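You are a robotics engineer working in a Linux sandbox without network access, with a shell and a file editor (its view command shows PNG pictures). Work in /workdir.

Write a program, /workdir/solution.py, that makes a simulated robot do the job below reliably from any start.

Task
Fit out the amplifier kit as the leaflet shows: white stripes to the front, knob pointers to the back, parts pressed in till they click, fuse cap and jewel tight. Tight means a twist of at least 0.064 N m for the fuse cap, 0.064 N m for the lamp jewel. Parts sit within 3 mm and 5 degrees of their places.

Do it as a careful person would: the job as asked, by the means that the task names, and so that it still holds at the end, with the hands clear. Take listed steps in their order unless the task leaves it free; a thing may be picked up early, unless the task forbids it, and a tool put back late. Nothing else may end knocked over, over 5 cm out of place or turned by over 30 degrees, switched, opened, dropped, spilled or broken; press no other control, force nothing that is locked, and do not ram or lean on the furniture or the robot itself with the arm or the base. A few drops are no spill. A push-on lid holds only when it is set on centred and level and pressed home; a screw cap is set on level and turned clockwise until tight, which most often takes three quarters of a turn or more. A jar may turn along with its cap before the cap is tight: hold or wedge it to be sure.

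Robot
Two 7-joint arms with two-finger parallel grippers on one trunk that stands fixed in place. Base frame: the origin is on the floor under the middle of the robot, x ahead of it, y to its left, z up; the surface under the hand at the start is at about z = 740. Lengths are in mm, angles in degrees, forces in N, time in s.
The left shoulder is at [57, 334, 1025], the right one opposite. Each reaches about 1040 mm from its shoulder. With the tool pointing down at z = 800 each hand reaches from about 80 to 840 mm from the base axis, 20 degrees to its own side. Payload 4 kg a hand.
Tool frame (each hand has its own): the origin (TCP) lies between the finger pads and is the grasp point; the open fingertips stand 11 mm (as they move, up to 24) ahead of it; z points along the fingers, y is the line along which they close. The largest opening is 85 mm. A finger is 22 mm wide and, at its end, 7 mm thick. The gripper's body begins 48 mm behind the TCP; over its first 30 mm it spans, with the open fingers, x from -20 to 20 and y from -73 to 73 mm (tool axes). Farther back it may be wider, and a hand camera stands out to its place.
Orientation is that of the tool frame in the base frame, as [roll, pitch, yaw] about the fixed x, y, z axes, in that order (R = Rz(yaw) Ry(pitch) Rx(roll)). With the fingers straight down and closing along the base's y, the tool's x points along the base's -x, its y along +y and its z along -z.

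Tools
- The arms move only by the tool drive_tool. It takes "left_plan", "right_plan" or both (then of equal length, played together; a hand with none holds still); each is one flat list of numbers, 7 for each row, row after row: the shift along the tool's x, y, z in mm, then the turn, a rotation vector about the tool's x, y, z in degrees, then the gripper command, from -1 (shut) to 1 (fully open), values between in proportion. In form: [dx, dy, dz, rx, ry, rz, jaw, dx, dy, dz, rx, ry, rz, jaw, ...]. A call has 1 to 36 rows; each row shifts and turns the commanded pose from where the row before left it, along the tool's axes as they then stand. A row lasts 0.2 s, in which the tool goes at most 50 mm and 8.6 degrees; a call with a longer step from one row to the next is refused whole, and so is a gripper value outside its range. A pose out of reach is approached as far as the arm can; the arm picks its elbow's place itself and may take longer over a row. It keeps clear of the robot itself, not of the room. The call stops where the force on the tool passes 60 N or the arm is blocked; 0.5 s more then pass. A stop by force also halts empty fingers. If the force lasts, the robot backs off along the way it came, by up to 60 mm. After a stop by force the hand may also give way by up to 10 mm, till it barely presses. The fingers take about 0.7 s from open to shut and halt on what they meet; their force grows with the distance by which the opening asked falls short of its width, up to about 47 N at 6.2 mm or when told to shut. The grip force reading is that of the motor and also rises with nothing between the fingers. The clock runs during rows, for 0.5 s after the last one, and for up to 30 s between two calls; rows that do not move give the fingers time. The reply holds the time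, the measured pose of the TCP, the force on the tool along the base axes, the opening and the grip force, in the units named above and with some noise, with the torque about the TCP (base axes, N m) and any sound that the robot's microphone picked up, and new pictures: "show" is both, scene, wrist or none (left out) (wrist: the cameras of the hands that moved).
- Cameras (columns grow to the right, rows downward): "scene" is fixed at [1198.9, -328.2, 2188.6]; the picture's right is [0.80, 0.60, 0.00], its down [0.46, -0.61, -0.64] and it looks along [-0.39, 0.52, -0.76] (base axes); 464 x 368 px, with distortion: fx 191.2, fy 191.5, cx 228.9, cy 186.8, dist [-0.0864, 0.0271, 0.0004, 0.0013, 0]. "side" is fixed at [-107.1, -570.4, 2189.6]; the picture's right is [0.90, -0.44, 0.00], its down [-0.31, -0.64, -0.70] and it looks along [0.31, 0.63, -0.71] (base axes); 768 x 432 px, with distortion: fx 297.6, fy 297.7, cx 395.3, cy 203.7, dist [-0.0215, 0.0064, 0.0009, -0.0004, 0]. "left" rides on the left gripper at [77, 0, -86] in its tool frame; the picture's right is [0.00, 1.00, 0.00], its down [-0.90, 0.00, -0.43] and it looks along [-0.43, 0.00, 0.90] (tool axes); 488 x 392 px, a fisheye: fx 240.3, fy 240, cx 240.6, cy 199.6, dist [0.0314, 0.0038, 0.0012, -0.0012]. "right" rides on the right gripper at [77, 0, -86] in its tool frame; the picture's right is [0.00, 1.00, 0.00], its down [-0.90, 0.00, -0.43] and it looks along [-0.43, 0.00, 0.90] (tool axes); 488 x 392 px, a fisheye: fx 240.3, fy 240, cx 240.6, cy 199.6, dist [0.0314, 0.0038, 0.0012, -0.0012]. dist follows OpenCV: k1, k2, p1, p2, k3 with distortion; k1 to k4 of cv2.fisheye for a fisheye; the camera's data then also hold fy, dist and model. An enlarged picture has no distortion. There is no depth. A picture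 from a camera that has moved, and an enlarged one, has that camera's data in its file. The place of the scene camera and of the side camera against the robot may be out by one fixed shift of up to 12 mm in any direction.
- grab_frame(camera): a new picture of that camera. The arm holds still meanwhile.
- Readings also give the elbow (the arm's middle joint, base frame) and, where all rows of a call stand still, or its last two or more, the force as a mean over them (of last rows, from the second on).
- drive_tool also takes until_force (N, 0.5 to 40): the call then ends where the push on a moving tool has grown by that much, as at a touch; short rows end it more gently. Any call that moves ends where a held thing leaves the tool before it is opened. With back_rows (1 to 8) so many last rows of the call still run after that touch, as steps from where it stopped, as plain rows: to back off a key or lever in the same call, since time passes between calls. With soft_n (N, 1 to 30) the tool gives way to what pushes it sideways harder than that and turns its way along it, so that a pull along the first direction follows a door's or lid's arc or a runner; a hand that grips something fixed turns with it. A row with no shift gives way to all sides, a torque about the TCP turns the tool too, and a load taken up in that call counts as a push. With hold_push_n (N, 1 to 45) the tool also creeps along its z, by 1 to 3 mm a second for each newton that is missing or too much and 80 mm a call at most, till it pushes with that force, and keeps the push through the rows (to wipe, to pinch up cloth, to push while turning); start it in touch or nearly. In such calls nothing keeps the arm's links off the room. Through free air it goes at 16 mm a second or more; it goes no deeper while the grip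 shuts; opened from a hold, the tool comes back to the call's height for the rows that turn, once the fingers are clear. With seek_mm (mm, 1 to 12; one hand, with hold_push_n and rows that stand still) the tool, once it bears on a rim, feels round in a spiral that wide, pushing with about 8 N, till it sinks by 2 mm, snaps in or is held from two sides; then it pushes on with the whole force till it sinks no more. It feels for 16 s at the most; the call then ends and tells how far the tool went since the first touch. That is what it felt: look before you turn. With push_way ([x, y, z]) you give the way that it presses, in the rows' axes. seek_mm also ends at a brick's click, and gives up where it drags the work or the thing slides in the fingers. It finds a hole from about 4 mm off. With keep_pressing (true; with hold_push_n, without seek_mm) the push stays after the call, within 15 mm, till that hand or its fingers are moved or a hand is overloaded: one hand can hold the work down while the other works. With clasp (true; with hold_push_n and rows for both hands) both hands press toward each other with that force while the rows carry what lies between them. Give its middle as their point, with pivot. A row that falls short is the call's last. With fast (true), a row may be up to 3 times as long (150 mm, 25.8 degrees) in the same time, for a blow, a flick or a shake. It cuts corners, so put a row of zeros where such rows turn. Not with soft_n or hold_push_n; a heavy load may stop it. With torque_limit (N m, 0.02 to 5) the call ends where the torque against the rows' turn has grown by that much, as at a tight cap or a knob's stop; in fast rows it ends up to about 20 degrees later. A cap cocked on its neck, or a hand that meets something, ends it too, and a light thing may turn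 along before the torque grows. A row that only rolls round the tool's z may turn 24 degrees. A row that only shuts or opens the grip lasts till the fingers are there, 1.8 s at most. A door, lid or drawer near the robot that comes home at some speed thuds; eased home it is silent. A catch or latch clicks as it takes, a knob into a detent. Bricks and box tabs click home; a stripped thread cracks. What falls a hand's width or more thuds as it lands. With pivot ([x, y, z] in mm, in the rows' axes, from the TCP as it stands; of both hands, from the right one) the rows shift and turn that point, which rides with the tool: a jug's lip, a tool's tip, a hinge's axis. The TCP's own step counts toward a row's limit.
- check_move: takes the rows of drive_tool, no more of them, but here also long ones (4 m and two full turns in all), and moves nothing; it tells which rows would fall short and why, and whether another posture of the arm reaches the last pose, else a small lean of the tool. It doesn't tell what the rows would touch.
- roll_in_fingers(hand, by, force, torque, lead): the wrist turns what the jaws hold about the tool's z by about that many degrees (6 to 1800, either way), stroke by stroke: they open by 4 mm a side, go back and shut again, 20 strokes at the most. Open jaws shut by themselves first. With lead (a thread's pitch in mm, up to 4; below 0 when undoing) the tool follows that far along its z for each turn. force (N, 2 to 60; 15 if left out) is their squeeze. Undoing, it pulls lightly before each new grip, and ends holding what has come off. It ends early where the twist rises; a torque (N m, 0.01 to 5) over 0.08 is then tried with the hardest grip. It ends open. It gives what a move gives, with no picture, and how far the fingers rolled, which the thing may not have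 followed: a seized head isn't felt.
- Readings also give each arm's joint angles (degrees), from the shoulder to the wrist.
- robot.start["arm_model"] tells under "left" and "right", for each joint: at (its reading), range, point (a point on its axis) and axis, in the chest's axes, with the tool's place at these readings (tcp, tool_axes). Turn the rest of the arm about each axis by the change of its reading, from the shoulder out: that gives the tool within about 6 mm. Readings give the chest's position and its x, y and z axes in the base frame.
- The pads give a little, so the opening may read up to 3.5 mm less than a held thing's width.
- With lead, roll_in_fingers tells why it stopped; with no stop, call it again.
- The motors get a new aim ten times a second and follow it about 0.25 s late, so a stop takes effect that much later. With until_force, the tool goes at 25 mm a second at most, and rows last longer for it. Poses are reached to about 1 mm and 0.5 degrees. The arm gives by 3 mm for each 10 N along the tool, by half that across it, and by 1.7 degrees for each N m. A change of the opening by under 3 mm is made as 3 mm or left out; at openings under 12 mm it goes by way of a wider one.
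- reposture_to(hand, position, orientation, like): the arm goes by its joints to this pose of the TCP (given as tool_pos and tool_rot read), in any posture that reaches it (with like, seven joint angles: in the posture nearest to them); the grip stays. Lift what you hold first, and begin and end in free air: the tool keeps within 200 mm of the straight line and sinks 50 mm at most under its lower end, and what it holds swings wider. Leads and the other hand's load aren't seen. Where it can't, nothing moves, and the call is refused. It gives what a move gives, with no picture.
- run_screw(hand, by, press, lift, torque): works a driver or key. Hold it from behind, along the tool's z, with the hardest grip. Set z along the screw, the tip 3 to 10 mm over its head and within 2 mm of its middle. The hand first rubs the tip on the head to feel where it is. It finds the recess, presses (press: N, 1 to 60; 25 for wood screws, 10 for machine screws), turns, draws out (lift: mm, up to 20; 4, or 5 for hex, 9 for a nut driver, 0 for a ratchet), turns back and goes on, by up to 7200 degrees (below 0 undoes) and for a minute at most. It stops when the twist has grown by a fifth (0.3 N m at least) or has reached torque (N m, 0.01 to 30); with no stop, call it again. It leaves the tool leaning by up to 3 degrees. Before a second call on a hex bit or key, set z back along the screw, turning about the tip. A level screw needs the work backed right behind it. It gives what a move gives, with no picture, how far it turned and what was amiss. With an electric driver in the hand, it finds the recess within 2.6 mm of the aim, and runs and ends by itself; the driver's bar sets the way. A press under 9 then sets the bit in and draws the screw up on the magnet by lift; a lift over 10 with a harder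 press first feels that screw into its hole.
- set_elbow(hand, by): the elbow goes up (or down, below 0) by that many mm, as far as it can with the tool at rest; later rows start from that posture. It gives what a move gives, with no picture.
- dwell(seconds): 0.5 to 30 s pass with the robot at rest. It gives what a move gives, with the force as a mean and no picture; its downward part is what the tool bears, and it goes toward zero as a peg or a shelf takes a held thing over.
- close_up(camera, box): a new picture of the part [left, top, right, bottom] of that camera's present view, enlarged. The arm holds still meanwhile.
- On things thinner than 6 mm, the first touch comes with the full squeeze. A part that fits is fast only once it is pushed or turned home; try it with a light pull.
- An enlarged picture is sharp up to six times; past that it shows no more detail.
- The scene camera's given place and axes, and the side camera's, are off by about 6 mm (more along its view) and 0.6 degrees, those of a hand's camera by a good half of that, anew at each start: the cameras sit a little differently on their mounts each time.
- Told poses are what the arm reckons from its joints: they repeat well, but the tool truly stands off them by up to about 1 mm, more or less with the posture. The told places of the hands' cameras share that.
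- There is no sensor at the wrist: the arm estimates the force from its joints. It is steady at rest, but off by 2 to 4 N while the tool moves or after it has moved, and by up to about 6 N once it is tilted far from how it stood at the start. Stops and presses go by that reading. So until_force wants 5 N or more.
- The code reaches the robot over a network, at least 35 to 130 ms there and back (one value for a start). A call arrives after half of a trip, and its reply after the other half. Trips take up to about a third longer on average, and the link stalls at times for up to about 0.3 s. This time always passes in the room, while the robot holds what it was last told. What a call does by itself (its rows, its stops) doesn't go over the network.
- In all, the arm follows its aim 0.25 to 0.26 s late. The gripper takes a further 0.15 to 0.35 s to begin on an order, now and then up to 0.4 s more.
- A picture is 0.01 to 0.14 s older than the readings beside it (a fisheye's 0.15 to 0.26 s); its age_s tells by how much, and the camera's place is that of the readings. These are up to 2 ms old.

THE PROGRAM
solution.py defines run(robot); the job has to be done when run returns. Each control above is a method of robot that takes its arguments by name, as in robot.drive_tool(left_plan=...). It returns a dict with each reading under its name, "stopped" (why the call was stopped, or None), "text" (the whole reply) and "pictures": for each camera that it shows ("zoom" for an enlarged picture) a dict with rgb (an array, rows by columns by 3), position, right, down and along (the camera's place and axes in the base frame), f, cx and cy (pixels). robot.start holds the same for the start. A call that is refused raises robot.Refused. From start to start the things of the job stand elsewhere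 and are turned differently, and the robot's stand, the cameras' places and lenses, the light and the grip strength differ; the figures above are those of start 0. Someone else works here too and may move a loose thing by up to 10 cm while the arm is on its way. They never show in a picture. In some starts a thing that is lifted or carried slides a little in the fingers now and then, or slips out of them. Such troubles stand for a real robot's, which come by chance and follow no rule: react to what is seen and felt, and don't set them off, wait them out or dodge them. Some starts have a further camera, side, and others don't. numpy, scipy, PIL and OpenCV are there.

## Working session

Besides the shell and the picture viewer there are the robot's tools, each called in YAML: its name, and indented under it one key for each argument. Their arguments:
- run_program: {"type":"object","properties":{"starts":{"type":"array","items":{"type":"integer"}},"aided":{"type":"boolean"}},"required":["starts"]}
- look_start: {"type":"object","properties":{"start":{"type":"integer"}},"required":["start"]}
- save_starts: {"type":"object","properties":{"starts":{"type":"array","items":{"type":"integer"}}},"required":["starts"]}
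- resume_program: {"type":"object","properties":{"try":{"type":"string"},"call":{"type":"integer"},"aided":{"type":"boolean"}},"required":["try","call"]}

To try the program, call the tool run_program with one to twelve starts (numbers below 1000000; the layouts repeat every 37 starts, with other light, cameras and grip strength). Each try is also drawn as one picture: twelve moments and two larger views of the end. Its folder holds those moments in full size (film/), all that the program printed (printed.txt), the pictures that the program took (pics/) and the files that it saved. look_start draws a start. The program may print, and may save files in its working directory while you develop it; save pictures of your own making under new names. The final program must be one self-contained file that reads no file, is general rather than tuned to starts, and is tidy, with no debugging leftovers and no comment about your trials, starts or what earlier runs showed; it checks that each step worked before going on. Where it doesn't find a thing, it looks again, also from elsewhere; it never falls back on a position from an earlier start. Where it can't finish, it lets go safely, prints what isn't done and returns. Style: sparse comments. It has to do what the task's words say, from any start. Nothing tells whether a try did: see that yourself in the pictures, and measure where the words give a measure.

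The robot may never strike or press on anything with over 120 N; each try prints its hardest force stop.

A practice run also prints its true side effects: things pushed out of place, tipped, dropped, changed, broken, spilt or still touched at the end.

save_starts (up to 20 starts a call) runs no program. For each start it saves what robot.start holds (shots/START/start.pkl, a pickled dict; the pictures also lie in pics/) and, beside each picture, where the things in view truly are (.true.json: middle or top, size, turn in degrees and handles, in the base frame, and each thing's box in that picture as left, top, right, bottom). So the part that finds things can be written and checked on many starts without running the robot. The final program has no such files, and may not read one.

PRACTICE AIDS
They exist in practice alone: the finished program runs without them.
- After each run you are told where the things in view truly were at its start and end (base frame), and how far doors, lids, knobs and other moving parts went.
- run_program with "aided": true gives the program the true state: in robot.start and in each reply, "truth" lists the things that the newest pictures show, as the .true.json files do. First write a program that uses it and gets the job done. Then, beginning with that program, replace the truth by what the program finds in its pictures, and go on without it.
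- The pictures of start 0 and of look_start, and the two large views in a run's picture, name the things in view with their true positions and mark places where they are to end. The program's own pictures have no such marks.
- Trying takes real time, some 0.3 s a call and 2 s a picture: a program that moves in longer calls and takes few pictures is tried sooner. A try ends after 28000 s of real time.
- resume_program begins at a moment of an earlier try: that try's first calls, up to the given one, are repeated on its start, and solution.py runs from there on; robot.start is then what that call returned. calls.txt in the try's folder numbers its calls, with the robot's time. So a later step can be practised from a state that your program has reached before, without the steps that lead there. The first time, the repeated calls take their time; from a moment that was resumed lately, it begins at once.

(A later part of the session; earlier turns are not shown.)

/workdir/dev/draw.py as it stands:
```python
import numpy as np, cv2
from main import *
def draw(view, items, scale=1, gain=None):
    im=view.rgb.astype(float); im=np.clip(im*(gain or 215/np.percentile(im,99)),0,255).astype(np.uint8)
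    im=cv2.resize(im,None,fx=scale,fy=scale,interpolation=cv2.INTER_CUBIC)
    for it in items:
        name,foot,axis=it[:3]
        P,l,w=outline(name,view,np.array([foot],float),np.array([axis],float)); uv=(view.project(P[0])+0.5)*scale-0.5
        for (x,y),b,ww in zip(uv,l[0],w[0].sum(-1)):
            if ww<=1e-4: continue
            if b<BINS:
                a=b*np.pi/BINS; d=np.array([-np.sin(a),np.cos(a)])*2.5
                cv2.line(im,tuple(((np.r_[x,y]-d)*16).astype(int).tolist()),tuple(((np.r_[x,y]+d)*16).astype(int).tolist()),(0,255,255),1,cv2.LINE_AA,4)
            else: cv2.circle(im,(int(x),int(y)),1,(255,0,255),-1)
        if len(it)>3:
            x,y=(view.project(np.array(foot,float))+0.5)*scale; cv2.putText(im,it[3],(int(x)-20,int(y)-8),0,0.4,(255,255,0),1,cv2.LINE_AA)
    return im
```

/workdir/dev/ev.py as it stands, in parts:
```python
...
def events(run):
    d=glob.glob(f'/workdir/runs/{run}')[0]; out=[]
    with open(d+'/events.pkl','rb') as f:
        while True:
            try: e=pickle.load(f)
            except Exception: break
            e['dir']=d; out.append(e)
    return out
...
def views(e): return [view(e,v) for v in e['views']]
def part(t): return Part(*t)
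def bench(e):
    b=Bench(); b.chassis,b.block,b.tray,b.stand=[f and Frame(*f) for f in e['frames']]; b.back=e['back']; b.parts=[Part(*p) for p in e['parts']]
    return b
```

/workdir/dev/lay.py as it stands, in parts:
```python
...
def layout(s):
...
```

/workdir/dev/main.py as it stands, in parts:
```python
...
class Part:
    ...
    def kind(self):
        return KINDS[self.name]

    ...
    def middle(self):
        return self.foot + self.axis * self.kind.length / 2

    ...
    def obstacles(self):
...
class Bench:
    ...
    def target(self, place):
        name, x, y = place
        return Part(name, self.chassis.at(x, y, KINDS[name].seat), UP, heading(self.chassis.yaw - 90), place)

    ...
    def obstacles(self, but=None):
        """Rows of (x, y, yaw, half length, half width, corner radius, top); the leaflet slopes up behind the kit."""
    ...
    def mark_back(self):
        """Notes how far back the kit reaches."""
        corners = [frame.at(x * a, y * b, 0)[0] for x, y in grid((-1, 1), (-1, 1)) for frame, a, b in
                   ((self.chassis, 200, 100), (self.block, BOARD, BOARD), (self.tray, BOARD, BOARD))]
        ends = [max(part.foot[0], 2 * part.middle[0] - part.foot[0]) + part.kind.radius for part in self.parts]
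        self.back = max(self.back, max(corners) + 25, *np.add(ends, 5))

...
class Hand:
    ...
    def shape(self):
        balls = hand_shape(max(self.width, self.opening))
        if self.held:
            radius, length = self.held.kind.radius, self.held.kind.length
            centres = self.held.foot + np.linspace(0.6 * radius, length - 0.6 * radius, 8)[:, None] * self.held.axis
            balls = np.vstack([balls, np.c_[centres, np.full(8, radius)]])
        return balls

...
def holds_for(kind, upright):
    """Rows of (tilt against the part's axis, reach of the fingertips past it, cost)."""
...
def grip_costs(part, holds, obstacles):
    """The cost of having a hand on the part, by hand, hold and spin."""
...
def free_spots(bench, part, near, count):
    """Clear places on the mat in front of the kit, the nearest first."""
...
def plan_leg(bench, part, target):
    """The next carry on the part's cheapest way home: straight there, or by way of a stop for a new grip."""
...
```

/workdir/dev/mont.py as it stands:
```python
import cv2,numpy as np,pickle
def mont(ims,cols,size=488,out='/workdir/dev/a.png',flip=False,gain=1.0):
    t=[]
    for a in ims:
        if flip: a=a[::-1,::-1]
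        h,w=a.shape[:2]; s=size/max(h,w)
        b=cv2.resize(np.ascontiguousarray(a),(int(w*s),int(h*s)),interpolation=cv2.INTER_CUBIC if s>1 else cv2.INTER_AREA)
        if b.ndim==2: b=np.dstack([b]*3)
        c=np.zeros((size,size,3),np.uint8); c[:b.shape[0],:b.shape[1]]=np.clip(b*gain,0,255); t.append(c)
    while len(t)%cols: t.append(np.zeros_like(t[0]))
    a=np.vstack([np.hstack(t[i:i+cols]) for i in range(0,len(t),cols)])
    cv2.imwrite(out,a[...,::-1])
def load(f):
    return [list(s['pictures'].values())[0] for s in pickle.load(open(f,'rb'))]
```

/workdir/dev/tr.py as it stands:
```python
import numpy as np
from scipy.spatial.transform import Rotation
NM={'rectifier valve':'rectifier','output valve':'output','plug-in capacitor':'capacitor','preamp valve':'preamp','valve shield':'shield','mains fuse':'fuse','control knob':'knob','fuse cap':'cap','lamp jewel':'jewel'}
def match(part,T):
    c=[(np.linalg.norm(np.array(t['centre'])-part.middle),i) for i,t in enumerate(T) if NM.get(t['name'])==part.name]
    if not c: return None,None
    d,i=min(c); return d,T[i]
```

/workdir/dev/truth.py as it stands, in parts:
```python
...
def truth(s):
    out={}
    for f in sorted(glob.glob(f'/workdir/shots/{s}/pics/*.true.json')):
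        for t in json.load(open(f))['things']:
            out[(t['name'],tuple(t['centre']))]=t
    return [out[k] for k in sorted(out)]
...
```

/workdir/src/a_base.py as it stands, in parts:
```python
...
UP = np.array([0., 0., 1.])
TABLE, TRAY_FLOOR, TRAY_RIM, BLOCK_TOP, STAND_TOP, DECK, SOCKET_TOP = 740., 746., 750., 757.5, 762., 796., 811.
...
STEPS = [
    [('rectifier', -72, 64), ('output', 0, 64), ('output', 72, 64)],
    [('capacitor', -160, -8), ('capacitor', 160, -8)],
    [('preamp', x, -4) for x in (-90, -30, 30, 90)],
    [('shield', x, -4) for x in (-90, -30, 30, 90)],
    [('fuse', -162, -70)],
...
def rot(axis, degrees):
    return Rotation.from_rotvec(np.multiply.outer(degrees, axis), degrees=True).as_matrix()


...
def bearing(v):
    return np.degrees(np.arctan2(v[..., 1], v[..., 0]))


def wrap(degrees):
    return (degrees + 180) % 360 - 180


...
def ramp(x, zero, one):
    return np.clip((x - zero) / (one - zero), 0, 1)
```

View /workdir/dev/a.png

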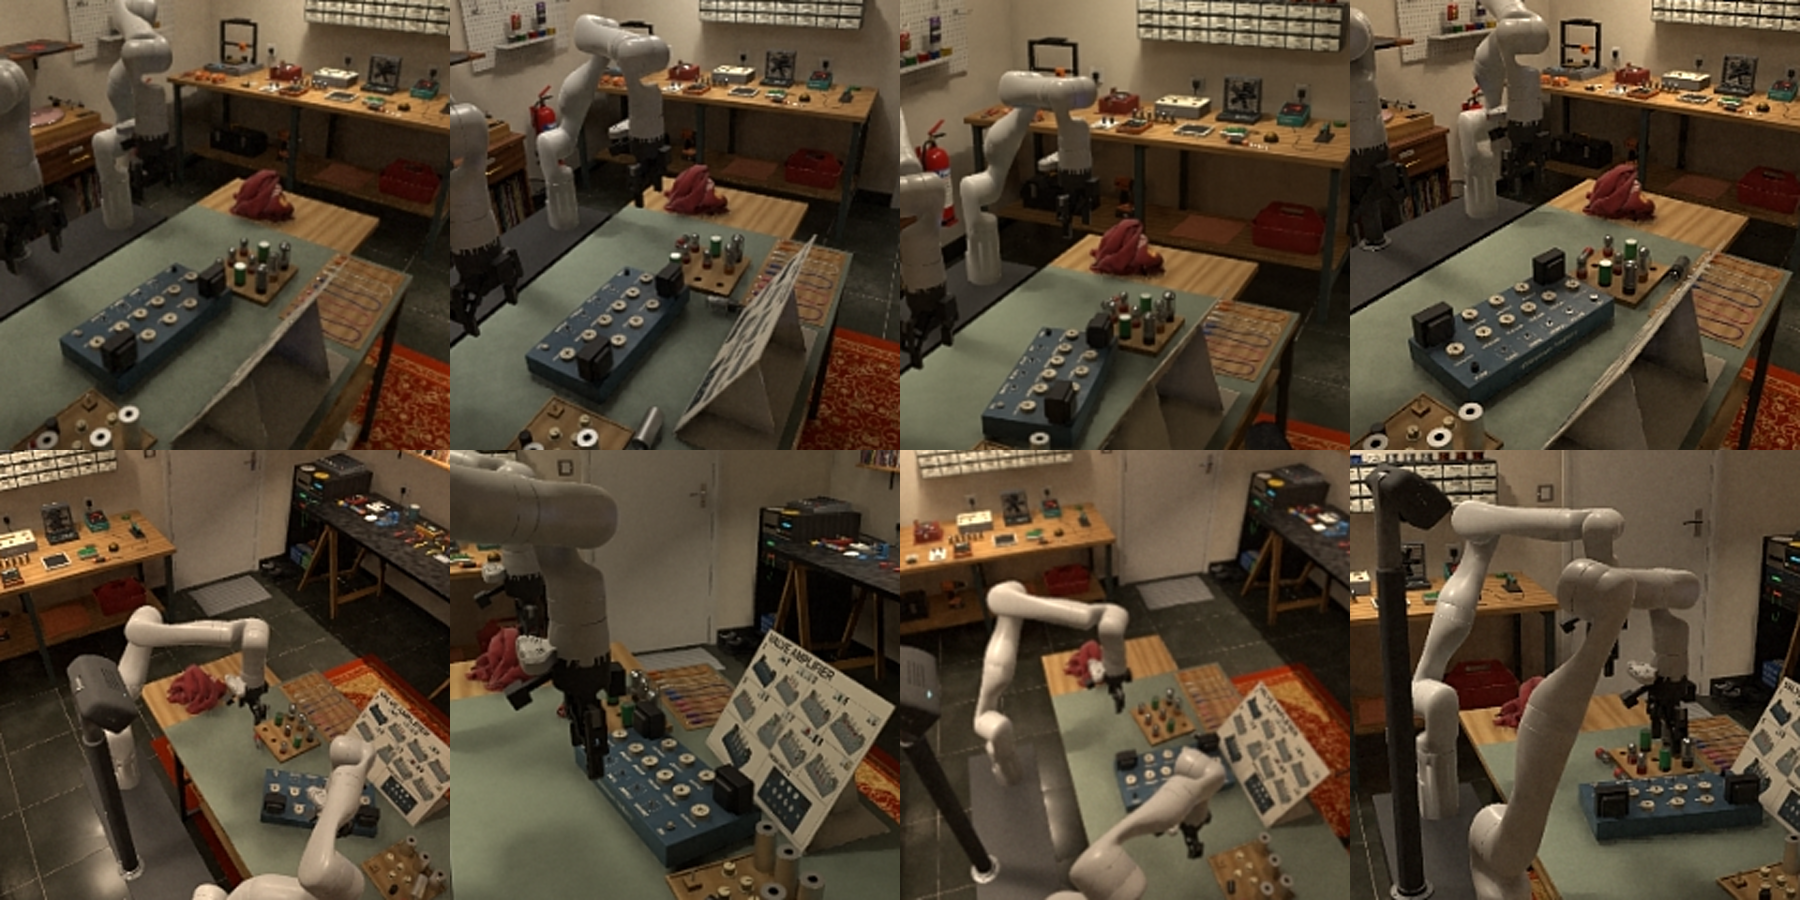

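```bash
cd /workdir/dev; cat truth.py lay.py; python3 -c "
from truth import truth
T=truth(6)
for t in (T.values() if isinstance(T,dict) else T): print(t)
" | cut -c1-220 | head -30
```

```text
import json,glob,sys
def truth(s):
    out={}
    for f in sorted(glob.glob(f'/workdir/shots/{s}/pics/*.true.json')):
        for t in json.load(open(f))['things']:
            out[(t['name'],tuple(t['centre']))]=t
    return [out[k] for k in sorted(out)]
if __name__=='__main__':
    for s in sys.argv[1:]:
        print('start',s)
        for t in truth(s): print('  ',t['name'],t['centre'],t['size'],t['yaw'],t['tilt'],t['foot_top_z'],{k:v for k,v in t.items() if k not in('name','centre','size','yaw','tilt','foot_top_z','box')})
from main import *
from truth import truth
from tr import NM
import pickle,os
def layout(s):
    T=truth(s); b=Bench(); c=[t for t in T if 'chassis' in t['name']][0]; b.chassis=Frame(np.array(c['centre'][:2]+[0.]),c['yaw'])
    for t in T:
        if t['name'] not in NM: continue
        n=NM[t['name']]; k=KINDS[n]; c=np.array(t['centre'])
        if t['tilt']>30:
            ax=heading(t['yaw']+(LY-90 if n=='shield' else LY)); b.parts.append(Part(n,np.r_[c[:2],(746 if c[2]>760 else 740)+k.radius]-ax*k.length/2,ax))
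        else: b.parts.append(Part(n,np.r_[c[:2],t['foot_top_z'][0]+0.4*k.plug],UP,heading(t['yaw']-90.)))
    P=np.array([p.foot[:2] for p in b.parts if p.kind.plug and p.upright and p.foot[2]>744]); best=(1e9,)
    H=PITCH*grid((-1,0,1),(-1,0,1))
    for yaw in np.arange(-15,15,0.5):
        G=H@rot(UP,yaw)[:2,:2].T
        for g in G:
            o=P[0]-g; d=np.linalg.norm(P[:,None]-(o+G),axis=-1).min(1).sum(); best=min(best,(d,yaw,*o))
    b.block=Frame(np.r_[best[2:],0],best[1])
    L=np.array([(-66,66),(2,70),(12,28),(2,-16),(-33,20),(66,66),(66,0),(66,-66),(0,-66)],float); P=np.array([p.foot[:2] for p in b.parts if not p.kind.plug and p.upright]); best=(1e9,)
    for yaw in np.arange(-15,15,0.5):
        G=L@rot(UP,yaw)[:2,:2].T
        for g in G:
            for q in P:
                o=q-g; d=np.minimum(np.linalg.norm(P[:,None]-(o+G),axis=-1).min(1),10).sum(); best=min(best,(d,yaw,*o))
    b.tray=Frame(np.r_[best[2:],0],best[1]); b.stand=Frame(b.tray.at(-66,66,0),b.tray.yaw)
    for n,xy,a in (('fuse',L[0],0),('knob',L[1],-65),('knob',L[2],-130),('knob',L[3],-20),('knob',L[4],-100),('cap',(-66,-22),0),('jewel',(-64,-68),0)):
        p=Part(n,b.tray.at(*xy,746),UP,heading(a-90.))
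        if n in b.missing() and not any(map(p.overlaps,b.parts)): b.parts.append(p)
    b.mark_back(); b.back=max([b.back]+[max(p.foot[0],(p.foot+p.axis*p.kind.length)[0])+p.kind.radius+5 for p in b.parts])
    return b
LY=int(os.environ.get('LY',90))
def simulate(s):
    b=layout(s); out=[]
    for step in STEPS:
        for n,x,y in step:
            tg=Part(n,b.chassis.at(x,y,KINDS[n].seat),UP,heading(b.chassis.yaw-90.),home=(n,x,y)); txt=n[:2]+':'
            for i in range(5):
                c=[p for p in b.parts if p.name==n and not p.home]
                if not c: txt+='none'; break
                c=[p for p in c if p.upright] or c
                leg,p=min(((plan_leg(b,p,tg),p) for p in c),key=lambda x:x[0].cost)
                if not np.isfinite(leg.cost): txt+='FAIL'; b.parts.remove(p); break
                txt+=f"{'LR'[leg.hand]}{leg.hold[0]:.0f}{'' if leg.goal.home else '>' if leg.goal.upright else '_'}"+(f"({leg.cost:.0f})" if leg.cost>(25 if leg.goal.home else 60) else '')
                b.parts[b.parts.index(p)]=leg.goal
                if leg.goal.home:
                    if n in('cap','jewel'):
                        try: h,hold,sp,rg=plan_strokes(b,leg.goal,(20,30,45,60,90,120)); txt+=f"~{'LR'[h]}{hold[0]:.0f}/{rg:.0f}"
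                        except Trouble: txt+='~FAIL'
                    break
            out.append(txt)
    return ' '.join(out)
if __name__=='__main__':
    import sys,time
    for s in map(int,sys.argv[1:]): t=time.time(); print(s,simulate(s),f'{time.time()-t:.0f}s',flush=True)
{'name': 'amplifier chassis', 'centre': [551.0, -118.0, 799.0], 'size': [400.0, 200.0, 118.0], 'yaw': 79.0, 'tilt': 0, 'foot_top_z': [740.0, 858.0], 'box': [516, 265, 616, 346]}
{'name': 'control knob', 'centre': [610.0, -385.0, 755.0], 'size': [26.0, 26.0, 18.0], 'yaw': -68.0, 'tilt': 0, 'foot_top_z': [746.0, 764.0], 'box': [621, 324, 628, 330]}
{'name': 'mains fuse', 'centre': [542.0, -386.0, 762.0], 'size': [6.0, 6.0, 32.0], 'yaw': -93.0, 'tilt': 0, 'foot_top_z': [746.0, 778.0]}
{'name': 'output valve', 'centre': [676.0, 149.0, 795.0], 'size': [37.0, 37.0, 98.0], 'yaw': -125.0, 'tilt': 0, 'foot_top_z': [745.0, 844.0], 'box': [520, 257, 527, 264]}
{'name': 'output valve', 'centre': [730.0, 321.0, 758.0], 'size': [37.0, 37.0, 98.0], 'yaw': 5.0, 'tilt': 90, 'foot_top_z': [737.0, 779.0], 'box': [491, 237, 501, 244]}
{'name': 'plug-in capacitor', 'centre': [610.0, 149.0, 782.0], 'size': [33.0, 33.0, 74.0], 'yaw': -60.0, 'tilt': 0, 'foot_top_z': [745.0, 819.0], 'box': [514, 258, 523, 271]}
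{'name': 'plug-in capacitor', 'centre': [610.0, 281.0, 782.0], 'size': [33.0, 33.0, 74.0], 'yaw': -105.0, 'tilt': 0, 'foot_top_z': [745.0, 819.0], 'box': [492, 246, 500, 259]}
{'name': 'preamp valve', 'centre': [493.0, 253.0, 754.0], 'size': [29.0, 29.0, 72.0], 'yaw': -4.0, 'tilt': 92, 'foot_top_z': [736.0, 772.0], 'box': [481, 268, 492, 277]}
{'name': 'preamp valve', 'centre': [544.0, 149.0, 781.0], 'size': [29.0, 29.0, 72.0], 'yaw': -115.0, 'tilt': 0, 'foot_top_z': [745.0, 817.0], 'box': [510, 267, 516, 278]}
{'name': 'preamp valve', 'centre': [544.0, 281.0, 781.0], 'size': [29.0, 29.0, 72.0], 'yaw': -80.0, 'tilt': 0, 'foot_top_z': [745.0, 817.0], 'box': [486, 254, 492, 266]}
{'name': 'preamp valve', 'centre': [610.0, 215.0, 781.0], 'size': [29.0, 29.0, 72.0], 'yaw': -140.0, 'tilt': 0, 'foot_top_z': [745.0, 817.0]}
{'name': 'rectifier valve', 'centre': [676.0, 215.0, 797.0], 'size': [43.0, 43.0, 104.0], 'yaw': -40.0, 'tilt': 0, 'foot_top_z': [745.0, 849.0]}
{'name': 'valve shield', 'centre': [601.0, -521.0, 786.0], 'size': [37.0, 37.0, 80.0], 'yaw': -93.0, 'tilt': 0, 'foot_top_z': [746.0, 826.0], 'box': [657, 332, 667, 337]}
{'name': 'valve shield', 'centre': [667.0, -524.0, 786.0], 'size': [37.0, 37.0, 80.0], 'yaw': -93.0, 'tilt': 0, 'foot_top_z': [746.0, 826.0], 'box': [656, 322, 673, 337]}
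{'name': 'valve shield', 'centre': [670.0, -458.0, 786.0], 'size': [37.0, 37.0, 80.0], 'yaw': -93.0, 'tilt': 0, 'foot_top_z': [746.0, 826.0], 'box': [640, 314, 657, 332]}
{'name': 'valve shield', 'centre': [674.0, -392.0, 786.0], 'size': [37.0, 37.0, 80.0], 'yaw': -93.0, 'tilt': 0, 'foot_top_z': [746.0, 826.0], 'box': [626, 305, 641, 323]}
```

```bash
cd /workdir/dev; python3 -c "
from ev import *
from truth import truth
for s in (0,3,4,6,7,18,22,23):
    e=[e for e in events(f'026_start{s}') if e['kind']=='survey'][0]; T=truth(s)
    for p in bench(e).parts:
        if not p.upright:
            d,t=match(p,T)
            print(s,p.name,p.middle.round(),round(bearing(p.axis)),p.axis[2].round(2),t and (round(d,1),t['yaw'],t['tilt'],round(wrap(bearing(p.axis)-t['yaw']))))
"
python3 -c "
from truth import truth
for s in range(37):
    T=truth(s); c=[t for t in T if 'chassis' in t['name']][0]
    print(s,c['centre'][:2],c['yaw'],[(t['name'][:6],*map(int,t['centre']),int(t['yaw'])) for t in T if t['tilt']>20])
"
```

```text
0 preamp [567. 531. 753.] 172 0.05 (np.float64(1.5), -110.0, 92, -78)
3 cap [ 528. -482.  758.] 78 0.0 None
3 preamp [491. 322. 750.] -122 0.05 (np.float64(3.6), 149.0, 92, 89)
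4 fuse [811. 437. 745.] 179 0.32 (np.float64(823.6), -91.0, 0, -90)
4 output [716. 123. 758.] -171 0.0 (np.float64(0.8), -81.0, 90, -90)
4 cap [ 580. -291.  747.] 176 -0.36 None
4 preamp [483. 368. 754.] 86 -0.03 (np.float64(0.9), 166.0, 92, -80)
4 shield [ 721. -300.  760.] 97 0.18 (np.float64(2.8), -85.0, 90, -178)
6 output [730. 320. 757.] 95 0.0 (np.float64(1.0), 5.0, 90, 90)
6 preamp [493. 253. 753.] -83 -0.02 (np.float64(0.9), -4.0, 92, -79)
7 preamp [589. 247. 754.] -108 -0.11 (np.float64(1.3), -31.0, 92, -77)
7 preamp [703. 384. 751.] 11 -0.1 (np.float64(3.3), 90.0, 92, -79)
7 shield [ 722. -514.  764.] -153 0.0 (np.float64(8.7), 29.0, 90, 178)
18 preamp [540. 351. 754.] -88 -0.03 (np.float64(0.5), -10.0, 92, -78)
18 preamp [539. 491. 753.] -84 -0.12 (np.float64(1.5), -6.0, 92, -78)
22 cap [ 658. -308.  758.] 114 0.0 None
22 preamp [766. 509. 754.] 4 -0.03 (np.float64(1.3), 83.0, 92, -79)
22 preamp [586. 453. 754.] 65 -0.03 (np.float64(1.4), 145.0, 92, -80)
23 output [814. 281. 758.] -44 0.0 (np.float64(0.8), -134.0, 90, 90)
0 [559.0, 22.0] -90.0 [('preamp', 568, 530, 754, -110)]
1 [604.0, 70.0] -92.0 [('preamp', 540, 552, 754, -140)]
2 [589.0, 28.0] -89.0 [('plug-i', 726, 516, 757, -90)]
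3 [558.0, -122.0] -79.0 [('preamp', 491, 322, 754, 149)]
4 [513.0, -77.0] -93.0 [('output', 716, 123, 758, -81), ('preamp', 484, 368, 754, 166), ('valve ', 722, -298, 758, -85)]
5 [514.0, -20.0] -17.0 []
6 [551.0, -118.0] 79.0 [('output', 730, 321, 758, 5), ('preamp', 493, 253, 754, -4)]
7 [621.0, -108.0] 142.0 [('preamp', 589, 246, 754, -31), ('preamp', 703, 384, 754, 90), ('valve ', 715, -518, 764, 29)]
8 [525.0, -117.0] -174.0 [('preamp', 507, 531, 754, -55), ('preamp', 623, 464, 754, -21)]
9 [571.0, -104.0] -20.0 []
10 [620.0, 5.0] -6.0 []
11 [519.0, 75.0] 7.0 []
12 [617.0, 35.0] 94.0 [('output', 631, 533, 758, 112)]
13 [532.0, -55.0] -7.0 [('output', 709, 337, 759, 157), ('preamp', 488, 137, 754, 178), ('preamp', 593, 379, 754, 57)]
14 [533.0, -17.0] -87.0 [('output', 693, 145, 758, -1), ('preamp', 486, 251, 754, -29), ('preamp', 491, 417, 754, 179)]
15 [685.0, 35.0] 80.0 []
16 [546.0, -9.0] -90.0 []
17 [561.0, 22.0] -87.0 [('preamp', 538, 370, 754, -19), ('preamp', 642, 531, 754, 86)]
18 [579.0, 146.0] 173.0 [('preamp', 539, 490, 754, -6), ('preamp', 540, 351, 754, -10)]
19 [617.0, -47.0] -24.0 [('preamp', 589, 232, 754, 0)]
20 [715.0, -120.0] 80.0 [('preamp', 591, 225, 754, -9), ('preamp', 767, 362, 754, 68)]
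21 [508.0, -152.0] 176.0 [('preamp', 525, 144, 754, -91)]
22 [687.0, 22.0] -81.0 [('preamp', 587, 453, 754, 145), ('preamp', 767, 509, 754, 83)]
23 [631.0, 150.0] -2.0 [('output', 814, 282, 758, -134)]
24 [547.0, 82.0] -102.0 [('preamp', 501, 529, 754, 100)]
25 [560.0, -78.0] -96.0 [('output', 742, 146, 758, 85), ('preamp', 658, 419, 754, 65)]
26 [610.0, -19.0] -101.0 [('preamp', 583, 337, 754, -175)]
27 [584.0, 28.0] -178.0 [('output', 757, 181, 758, -102), ('plug-i', 522, 407, 757, 169), ('preamp', 661, 464, 754, 50)]
28 [468.0, -52.0] 180.0 []
29 [527.0, -26.0] -92.0 [('preamp', 488, 377, 754, -14)]
30 [514.0, -9.0] -93.0 []
31 [594.0, 86.0] -81.0 [('plug-i', 544, 569, 757, -126), ('preamp', 489, 450, 754, -14)]
32 [516.0, -20.0] -130.0 []
33 [571.0, -79.0] -94.0 []
34 [527.0, 51.0] 174.0 []
35 [631.0, -77.0] -90.0 [('plug-i', 667, 426, 757, -90), ('preamp', 596, 377, 754, 152)]
36 [533.0, -3.0] -90.0 [('output', 694, 435, 758, -97)]
```

```bash
cd /workdir/dev; cat > map.py <<'EOF'
from ev import *
def bmap(b,title='',lim=(380,900,-620,620),s=0.6,extra=()):
    x0,x1,y0,y1=lim; im=np.full((int((x1-x0)*s),int((y1-y0)*s),3),255,np.uint8)
    P=lambda p:np.stack([(y1-np.asarray(p)[...,1])*s,(x1-np.asarray(p)[...,0])*s],-1)
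    for cx,cy,yaw,hx,hy,r,top in sorted(b.obstacles(),key=lambda r:r[6]):
        if hy>1000 and top<=TABLE: continue
        c=tuple(int(v) for v in (255*ramp(top,900,740)*np.array([0.9,0.9,0.9]) if hy<1000 else (200,200,255)))
        if hx or hy: cv2.fillPoly(im,[P(np.array([cx,cy,0])+np.array([[hx,hy,0],[-hx,hy,0],[-hx,-hy,0],[hx,-hy,0]])@rot(UP,yaw).T).astype(np.int32)],c)
        if r: cv2.circle(im,tuple(P([cx,cy]).astype(int).tolist()),int(r*s),c,-1)
    for p in b.parts:
        if not p.upright: cv2.arrowedLine(im,tuple(P(p.foot).astype(int).tolist()),tuple(P(p.foot+p.axis*p.kind.length).astype(int).tolist()),(255,0,0),2)
    for p,col in extra: cv2.circle(im,tuple(P(p).astype(int).tolist()),1,col,-1)
    cv2.putText(im,title,(4,16),0,0.55,(0,0,0),1); cv2.rectangle(im,(0,0),im.shape[1::-1],(0,0,0))
    return im
def sheet(ims,cols):
    while len(ims)%cols: ims.append(ims[0]*0)
    cv2.imwrite('/workdir/dev/a.png',np.vstack([np.hstack(ims[i:i+cols]) for i in range(0,len(ims),cols)])[...,::-1])
EOF
LY=281 python3 -c "
from map import *
import lay
sheet([bmap(lay.layout(s),str(s),(400,860,-30,620),0.55) for s in (0,1,2,3,4,6,7,8,12,13,14,17,18,19,20,21,22,23,24,25,26,27,29,31,35,36)][:25],5)
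"
```

```text
(no output)
```

View /workdir/dev/a.png

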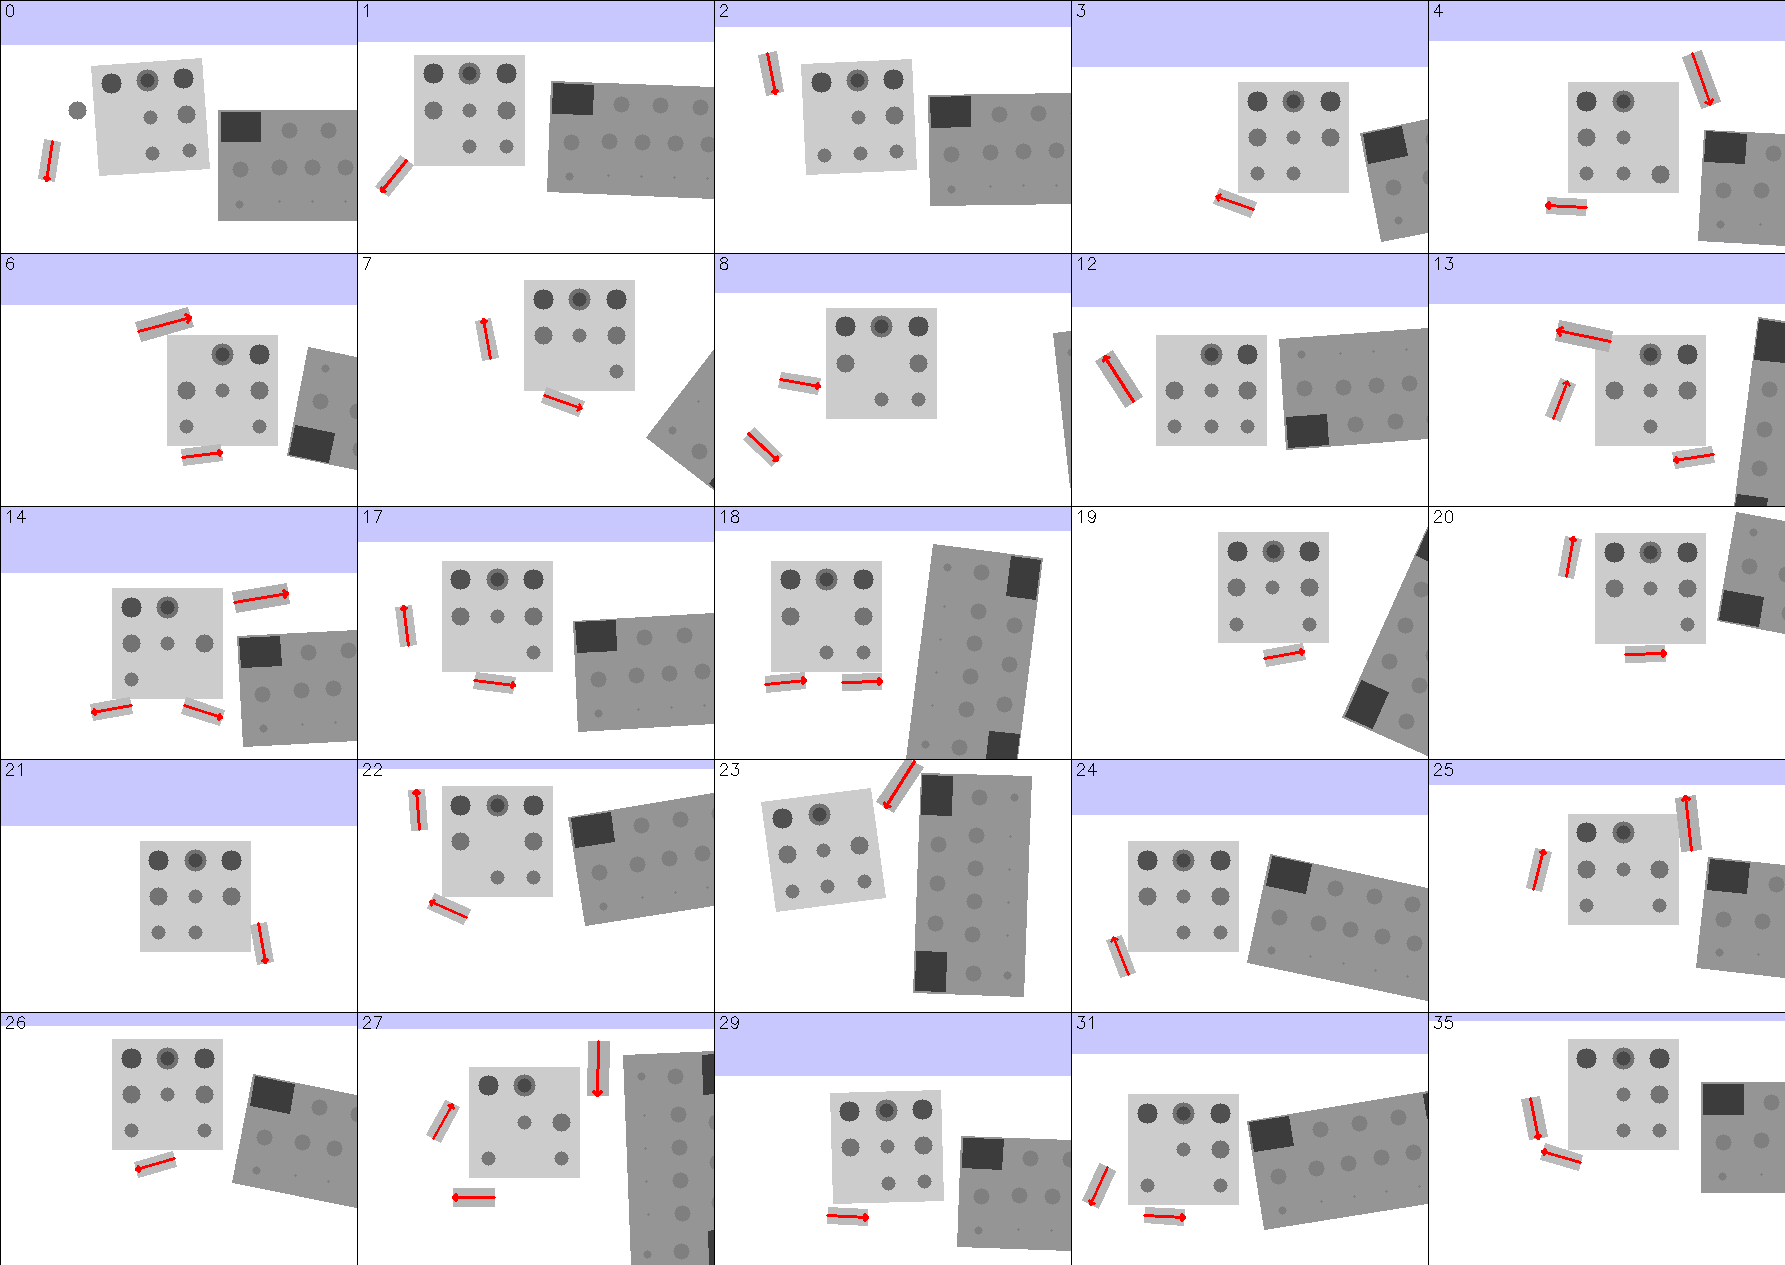

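```bash
cd /workdir/dev; cat > t6.py <<'EOF'
from map import *
cases=[]
for s in (6,22,23,18,7,3,4):
    E=events(f'026_start{s}'); last=None; seen=set()
    for e in E:
        if e['kind']=='search' and e['call']>200: last=e
        if e['kind']=='examine' and last and e['score']>0.62:
            p=part(e['part']); key=(p.name,*(p.middle[:2]//30))
            if key in seen or p.upright: continue
            seen.add(key); b=bench(last); b.parts.append(p); b.mark_back(); cases.append((s,e['call'],b,p))
pickle.dump(cases,open('cases.pkl','wb'))
ims=[]
for s,c,b,p in cases:
    tg=[b.target(pl) for st in STEPS for pl in st if pl[0]==p.name and not any(q.home==pl for q in b.parts)]
    if not tg: continue
    holds=holds_for(p.kind,False); st=grip_costs(p,holds,b.obstacles(p)); ok=np.isfinite(st)
    free=np.isfinite(grip_costs(p,holds,[(0,0,0,2000,2000,0,TABLE)]))
    leg=plan_leg(b,p,tg[0])
    print(s,c,p.name,p.middle.round(),p.axis,'starts',ok.sum(),'free',free.sum(),'tilts',sorted(set(holds[ok.any((0,2)),0].astype(int).tolist())),'leg',round(leg.cost,1),'spots',len(free_spots(b,p,np.r_[450,0.7*p.foot[1],TABLE],2)))
    ims.append(bmap(b,f'{s} {c} {p.name}',(300,900,-620,620),0.45))
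sheet(ims,3)
EOF
python3 t6.py
```

```text
6 219 output [730. 320. 757.] [-0.08  1.    0.  ] starts 0 free 460 tilts [] leg inf spots 2
6 229 preamp [493. 253. 753.] [ 0.12 -0.99 -0.02] starts 0 free 399 tilts [] leg inf spots 2
22 544 preamp [586. 452. 754.] [ 0.44  0.89 -0.14] starts 0 free 180 tilts [] leg inf spots 2
22 798 cap [ 657. -309.  758.] [-0.41  0.91  0.  ] starts 0 free 905 tilts [] leg inf spots 2
23 261 output [814. 282. 758.] [ 0.72 -0.69  0.  ] starts 0 free 71 tilts [] leg inf spots 2
23 756 cap [ 657. -276.  758.] [0.39 0.92 0.  ] starts 160 free 598 tilts [-105, -100, -95, -90, -85, -80, -75, -70, -65, -60, 60, 65, 70, 75, 80, 85, 90, 95, 100, 105] leg 24.6 spots 2
23 1588 cap [ 579. -145.  752.] [-0.8  0.6  0. ] starts 320 free 320 tilts [-105, -100, -95, -90, -85, -80, -75, -70, -65, -60, -55, -50, -45, -40, 40, 45, 50, 55, 60, 65, 70, 75, 80, 85, 90, 95, 100, 105] leg 24.1 spots 2
18 536 preamp [539. 491. 754.] [ 0.09 -1.   -0.03] starts 4 free 344 tilts [-95, -90, 90, 95] leg 78.0 spots 2
18 627 preamp [424. 281. 754.] [ 1.   -0.05 -0.03] starts 0 free 442 tilts [] leg inf spots 2
18 936 fuse [ 567. -163.  747.] [-0.91 -0.1  -0.39] starts 0 free 0 tilts [] leg inf spots 2
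7 701 preamp [434. 243. 754.] [ 0.5   0.87 -0.03] starts 431 free 431 tilts [-105, -100, -95, -90, -85, -80, -75, -70, -65, -60, -55, -50, -45, 30, 35, 40, 45, 50, 55, 60, 65, 70, 75, 80, 85, 90, 95, 100, 105] leg 22.2 spots 2
7 803 preamp [589. 246. 754.] [-0.34 -0.94 -0.03] starts 15 free 443 tilts [-95, -90, -85, -80, -75, 60, 75, 80, 85, 90, 95] leg 70.4 spots 2
3 464 preamp [490. 320. 753.] [-0.54 -0.84  0.05] starts 60 free 473 tilts [-90, -85, -80, -75, -70, -65, -60, -55, -50, -45, -40, 30, 35, 40, 45, 50, 55, 60, 65, 70, 75, 80, 85, 90] leg 41.5 spots 2
4 965 shield [ 475. -327.  752.] [-0.12 -0.96  0.26] starts 525 free 763 tilts [-100, -95, -90, -85, -80, -75, -70, -65, -60, -55, -50, -45, -40, -35, -30, 30, 35, 40, 45, 50, 55, 60, 65, 70, 75, 80, 85, 90, 95] leg 17.5 spots 2
4 993 shield [ 445. -368.  760.] [-0.98 -0.01 -0.22] starts 207 free 207 tilts [-105, -100, -95, -90, -85, -80, -75, -70, -65, -60, -55, 35, 40, 45, 50, 55, 60, 65, 70, 75, 80, 85, 90, 95, 100, 105] leg 27.4 spots 2
4 1118 shield [ 473. -356.  758.] [-0.02 -1.    0.  ] starts 647 free 662 tilts [-105, -100, -95, -90, -85, -80, -75, -70, -65, -60, -55, -50, -45, -40, 30, 35, 40, 45, 50, 55, 60, 65, 70, 75, 80, 85, 90, 95, 100, 105] leg 17.6 spots 2
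4 1183 fuse [809. 437. 749.] [-1.    0.07  0.  ] starts 0 free 0 tilts [] leg inf spots 2
4 1246 fuse [811. 436. 744.] [-0.91  0.05  0.42] starts 0 free 2 tilts [] leg inf spots 2
4 1374 fuse [809. 400. 749.] [-1.    0.08  0.  ] starts 0 free 0 tilts [] leg inf spots 2
4 1474 fuse [ 696. -318.  743.] [0.01 1.   0.  ] starts 0 free 0 tilts [] leg inf spots 2
4 1498 shield [ 457. -395.  758.] [-0.96  0.27  0.  ] starts 602 free 602 tilts [-105, -100, -95, -90, -85, -80, -75, -70, -65, -60, -55, -50, -45, -40, 30, 35, 40, 45, 50, 55, 60, 65, 70, 75, 80, 85, 90, 95, 100, 105] leg 18.5 spots 2
```

View /workdir/dev/a.png

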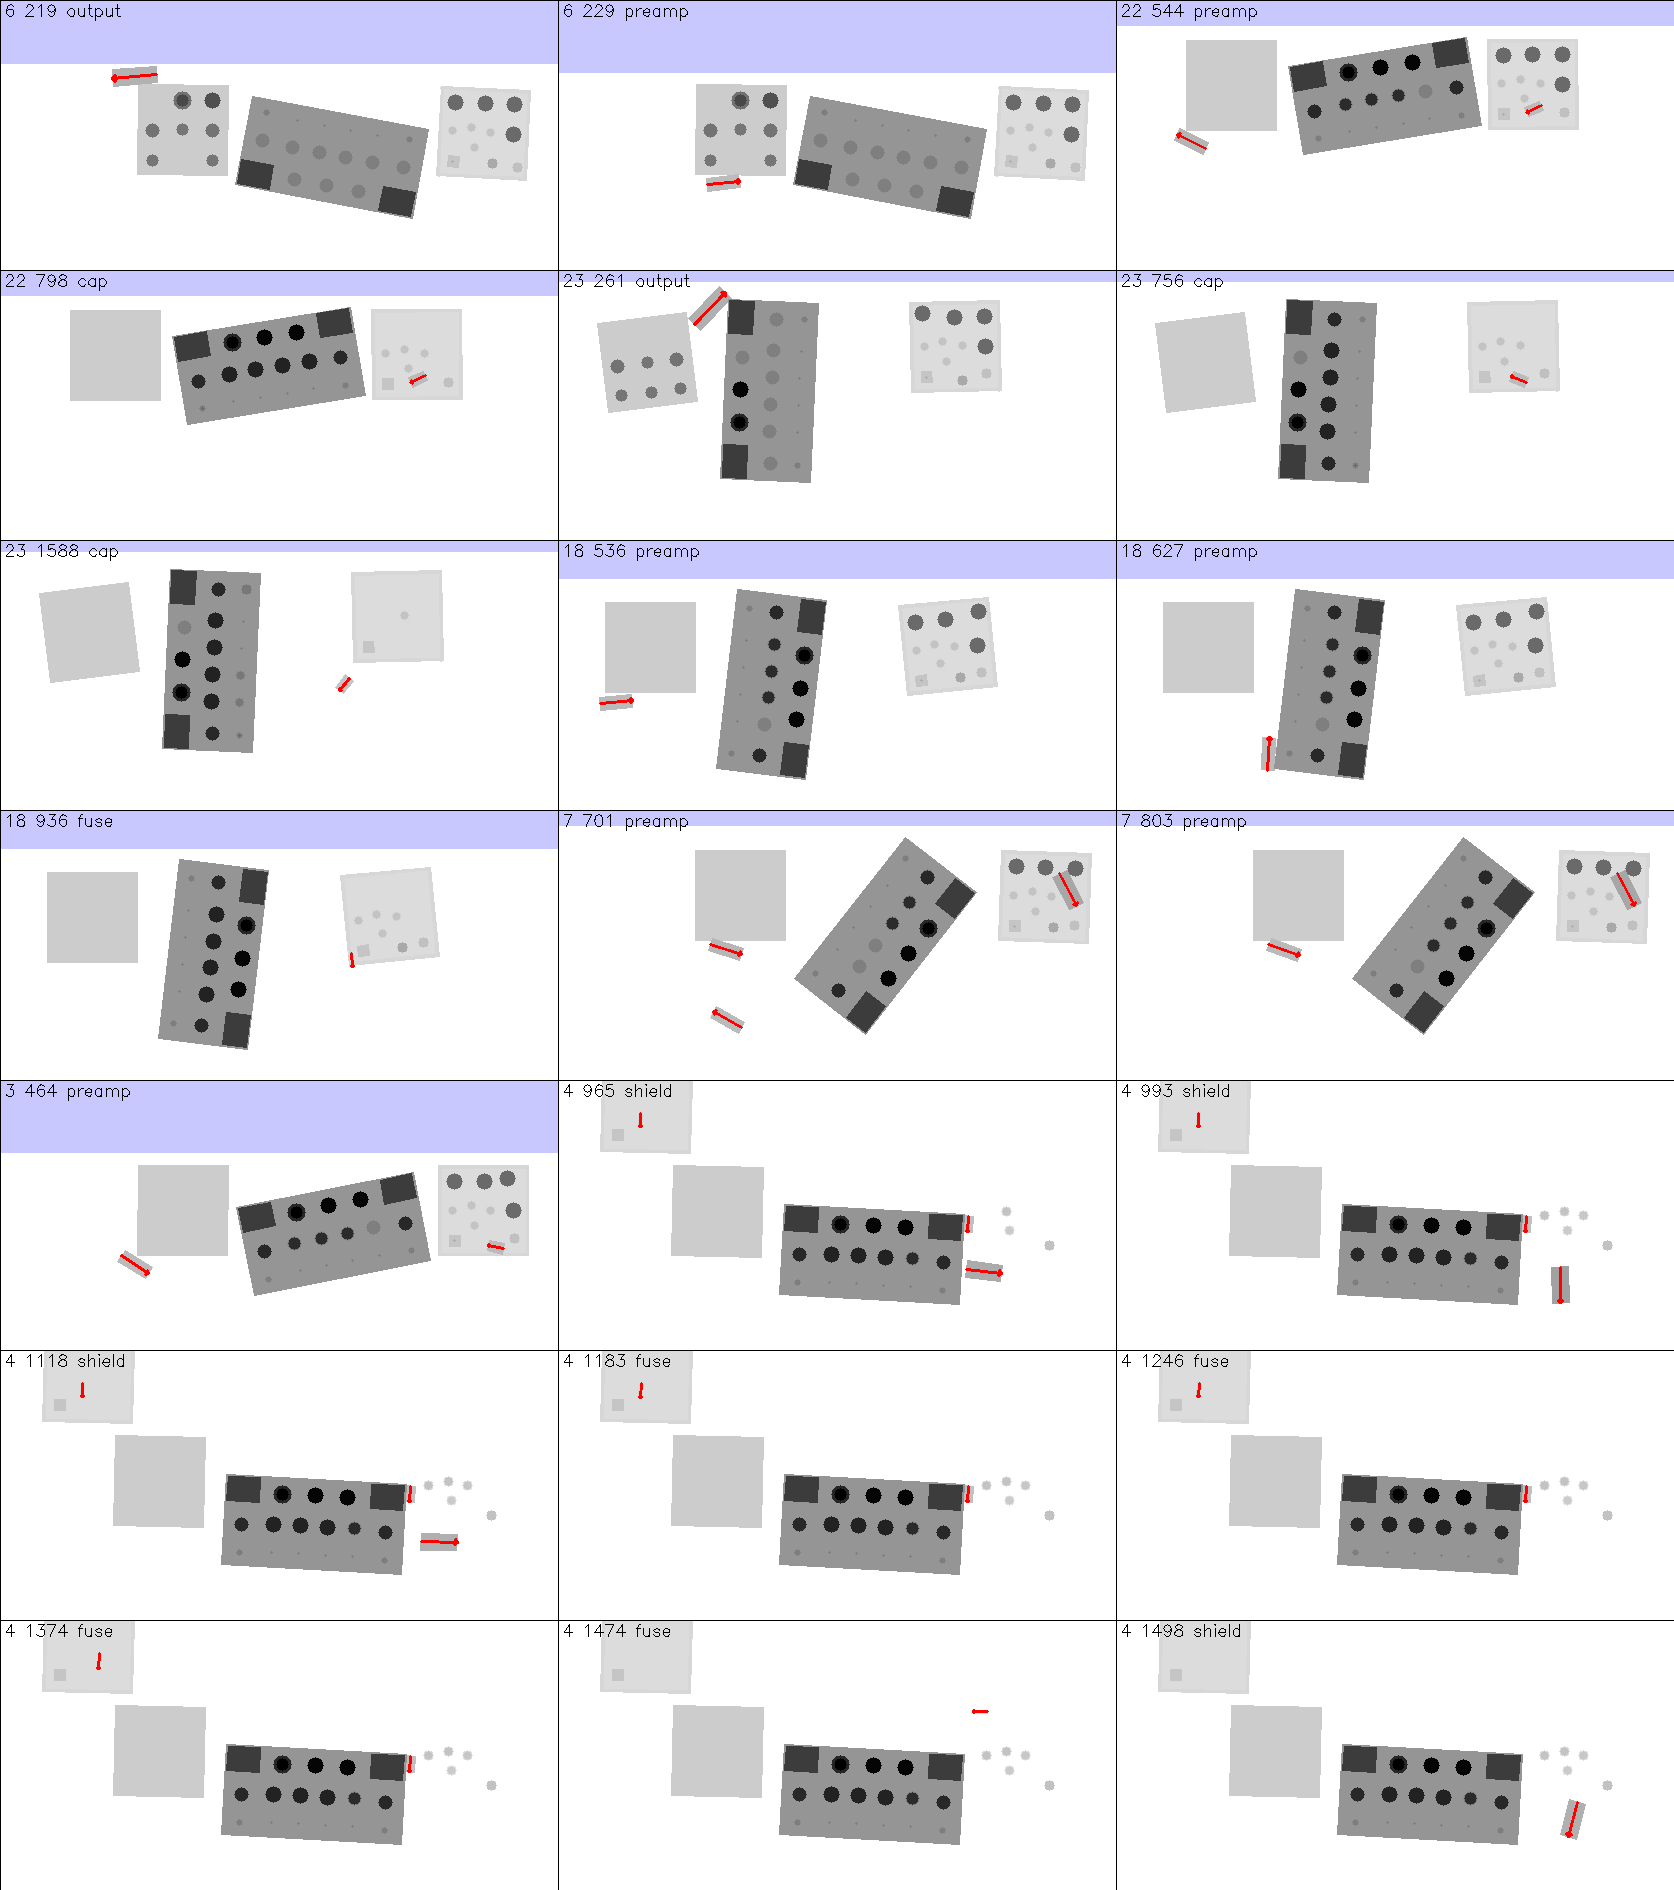

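```bash
cd /workdir/dev; python3 -c "
from ev import *
ims=[]
for s in (3,22,23,4,7):
    n=0
    for e in events(f'026_start{s}'):
        if e['kind']=='examine' and e['part'][0] in ('cap','shield') and e['score']>0.62 and abs(e['part'][2][2])<0.5 and (s!=4 or e['part'][0]=='shield' and e['part'][1][0]>600):
            p=part(e['part']); print(s,e['call'],p.name,p.middle,p.axis,round(e['score'],2))
            for v in views(e): ims.append(draw(v,[]))
            n+=1
            if n==(2 if s in (7,3) else 1): break
mont(ims[:15],5,380)
"
```

```text
3 159 cap [ 528.2 -482.   757.5] [0.21 0.98 0.  ] 1.64
22 159 cap [ 657.7 -308.5  757.5] [-0.4   0.92  0.  ] 1.54
23 756 cap [ 656.8 -276.3  757.5] [0.39 0.92 0.  ] 1.77
4 296 shield [ 720.7 -299.8  759.7] [-0.12  0.98  0.18] 1.02
7 230 shield [ 722.5 -513.6  764.5] [-0.89 -0.46  0.  ] 0.71
```

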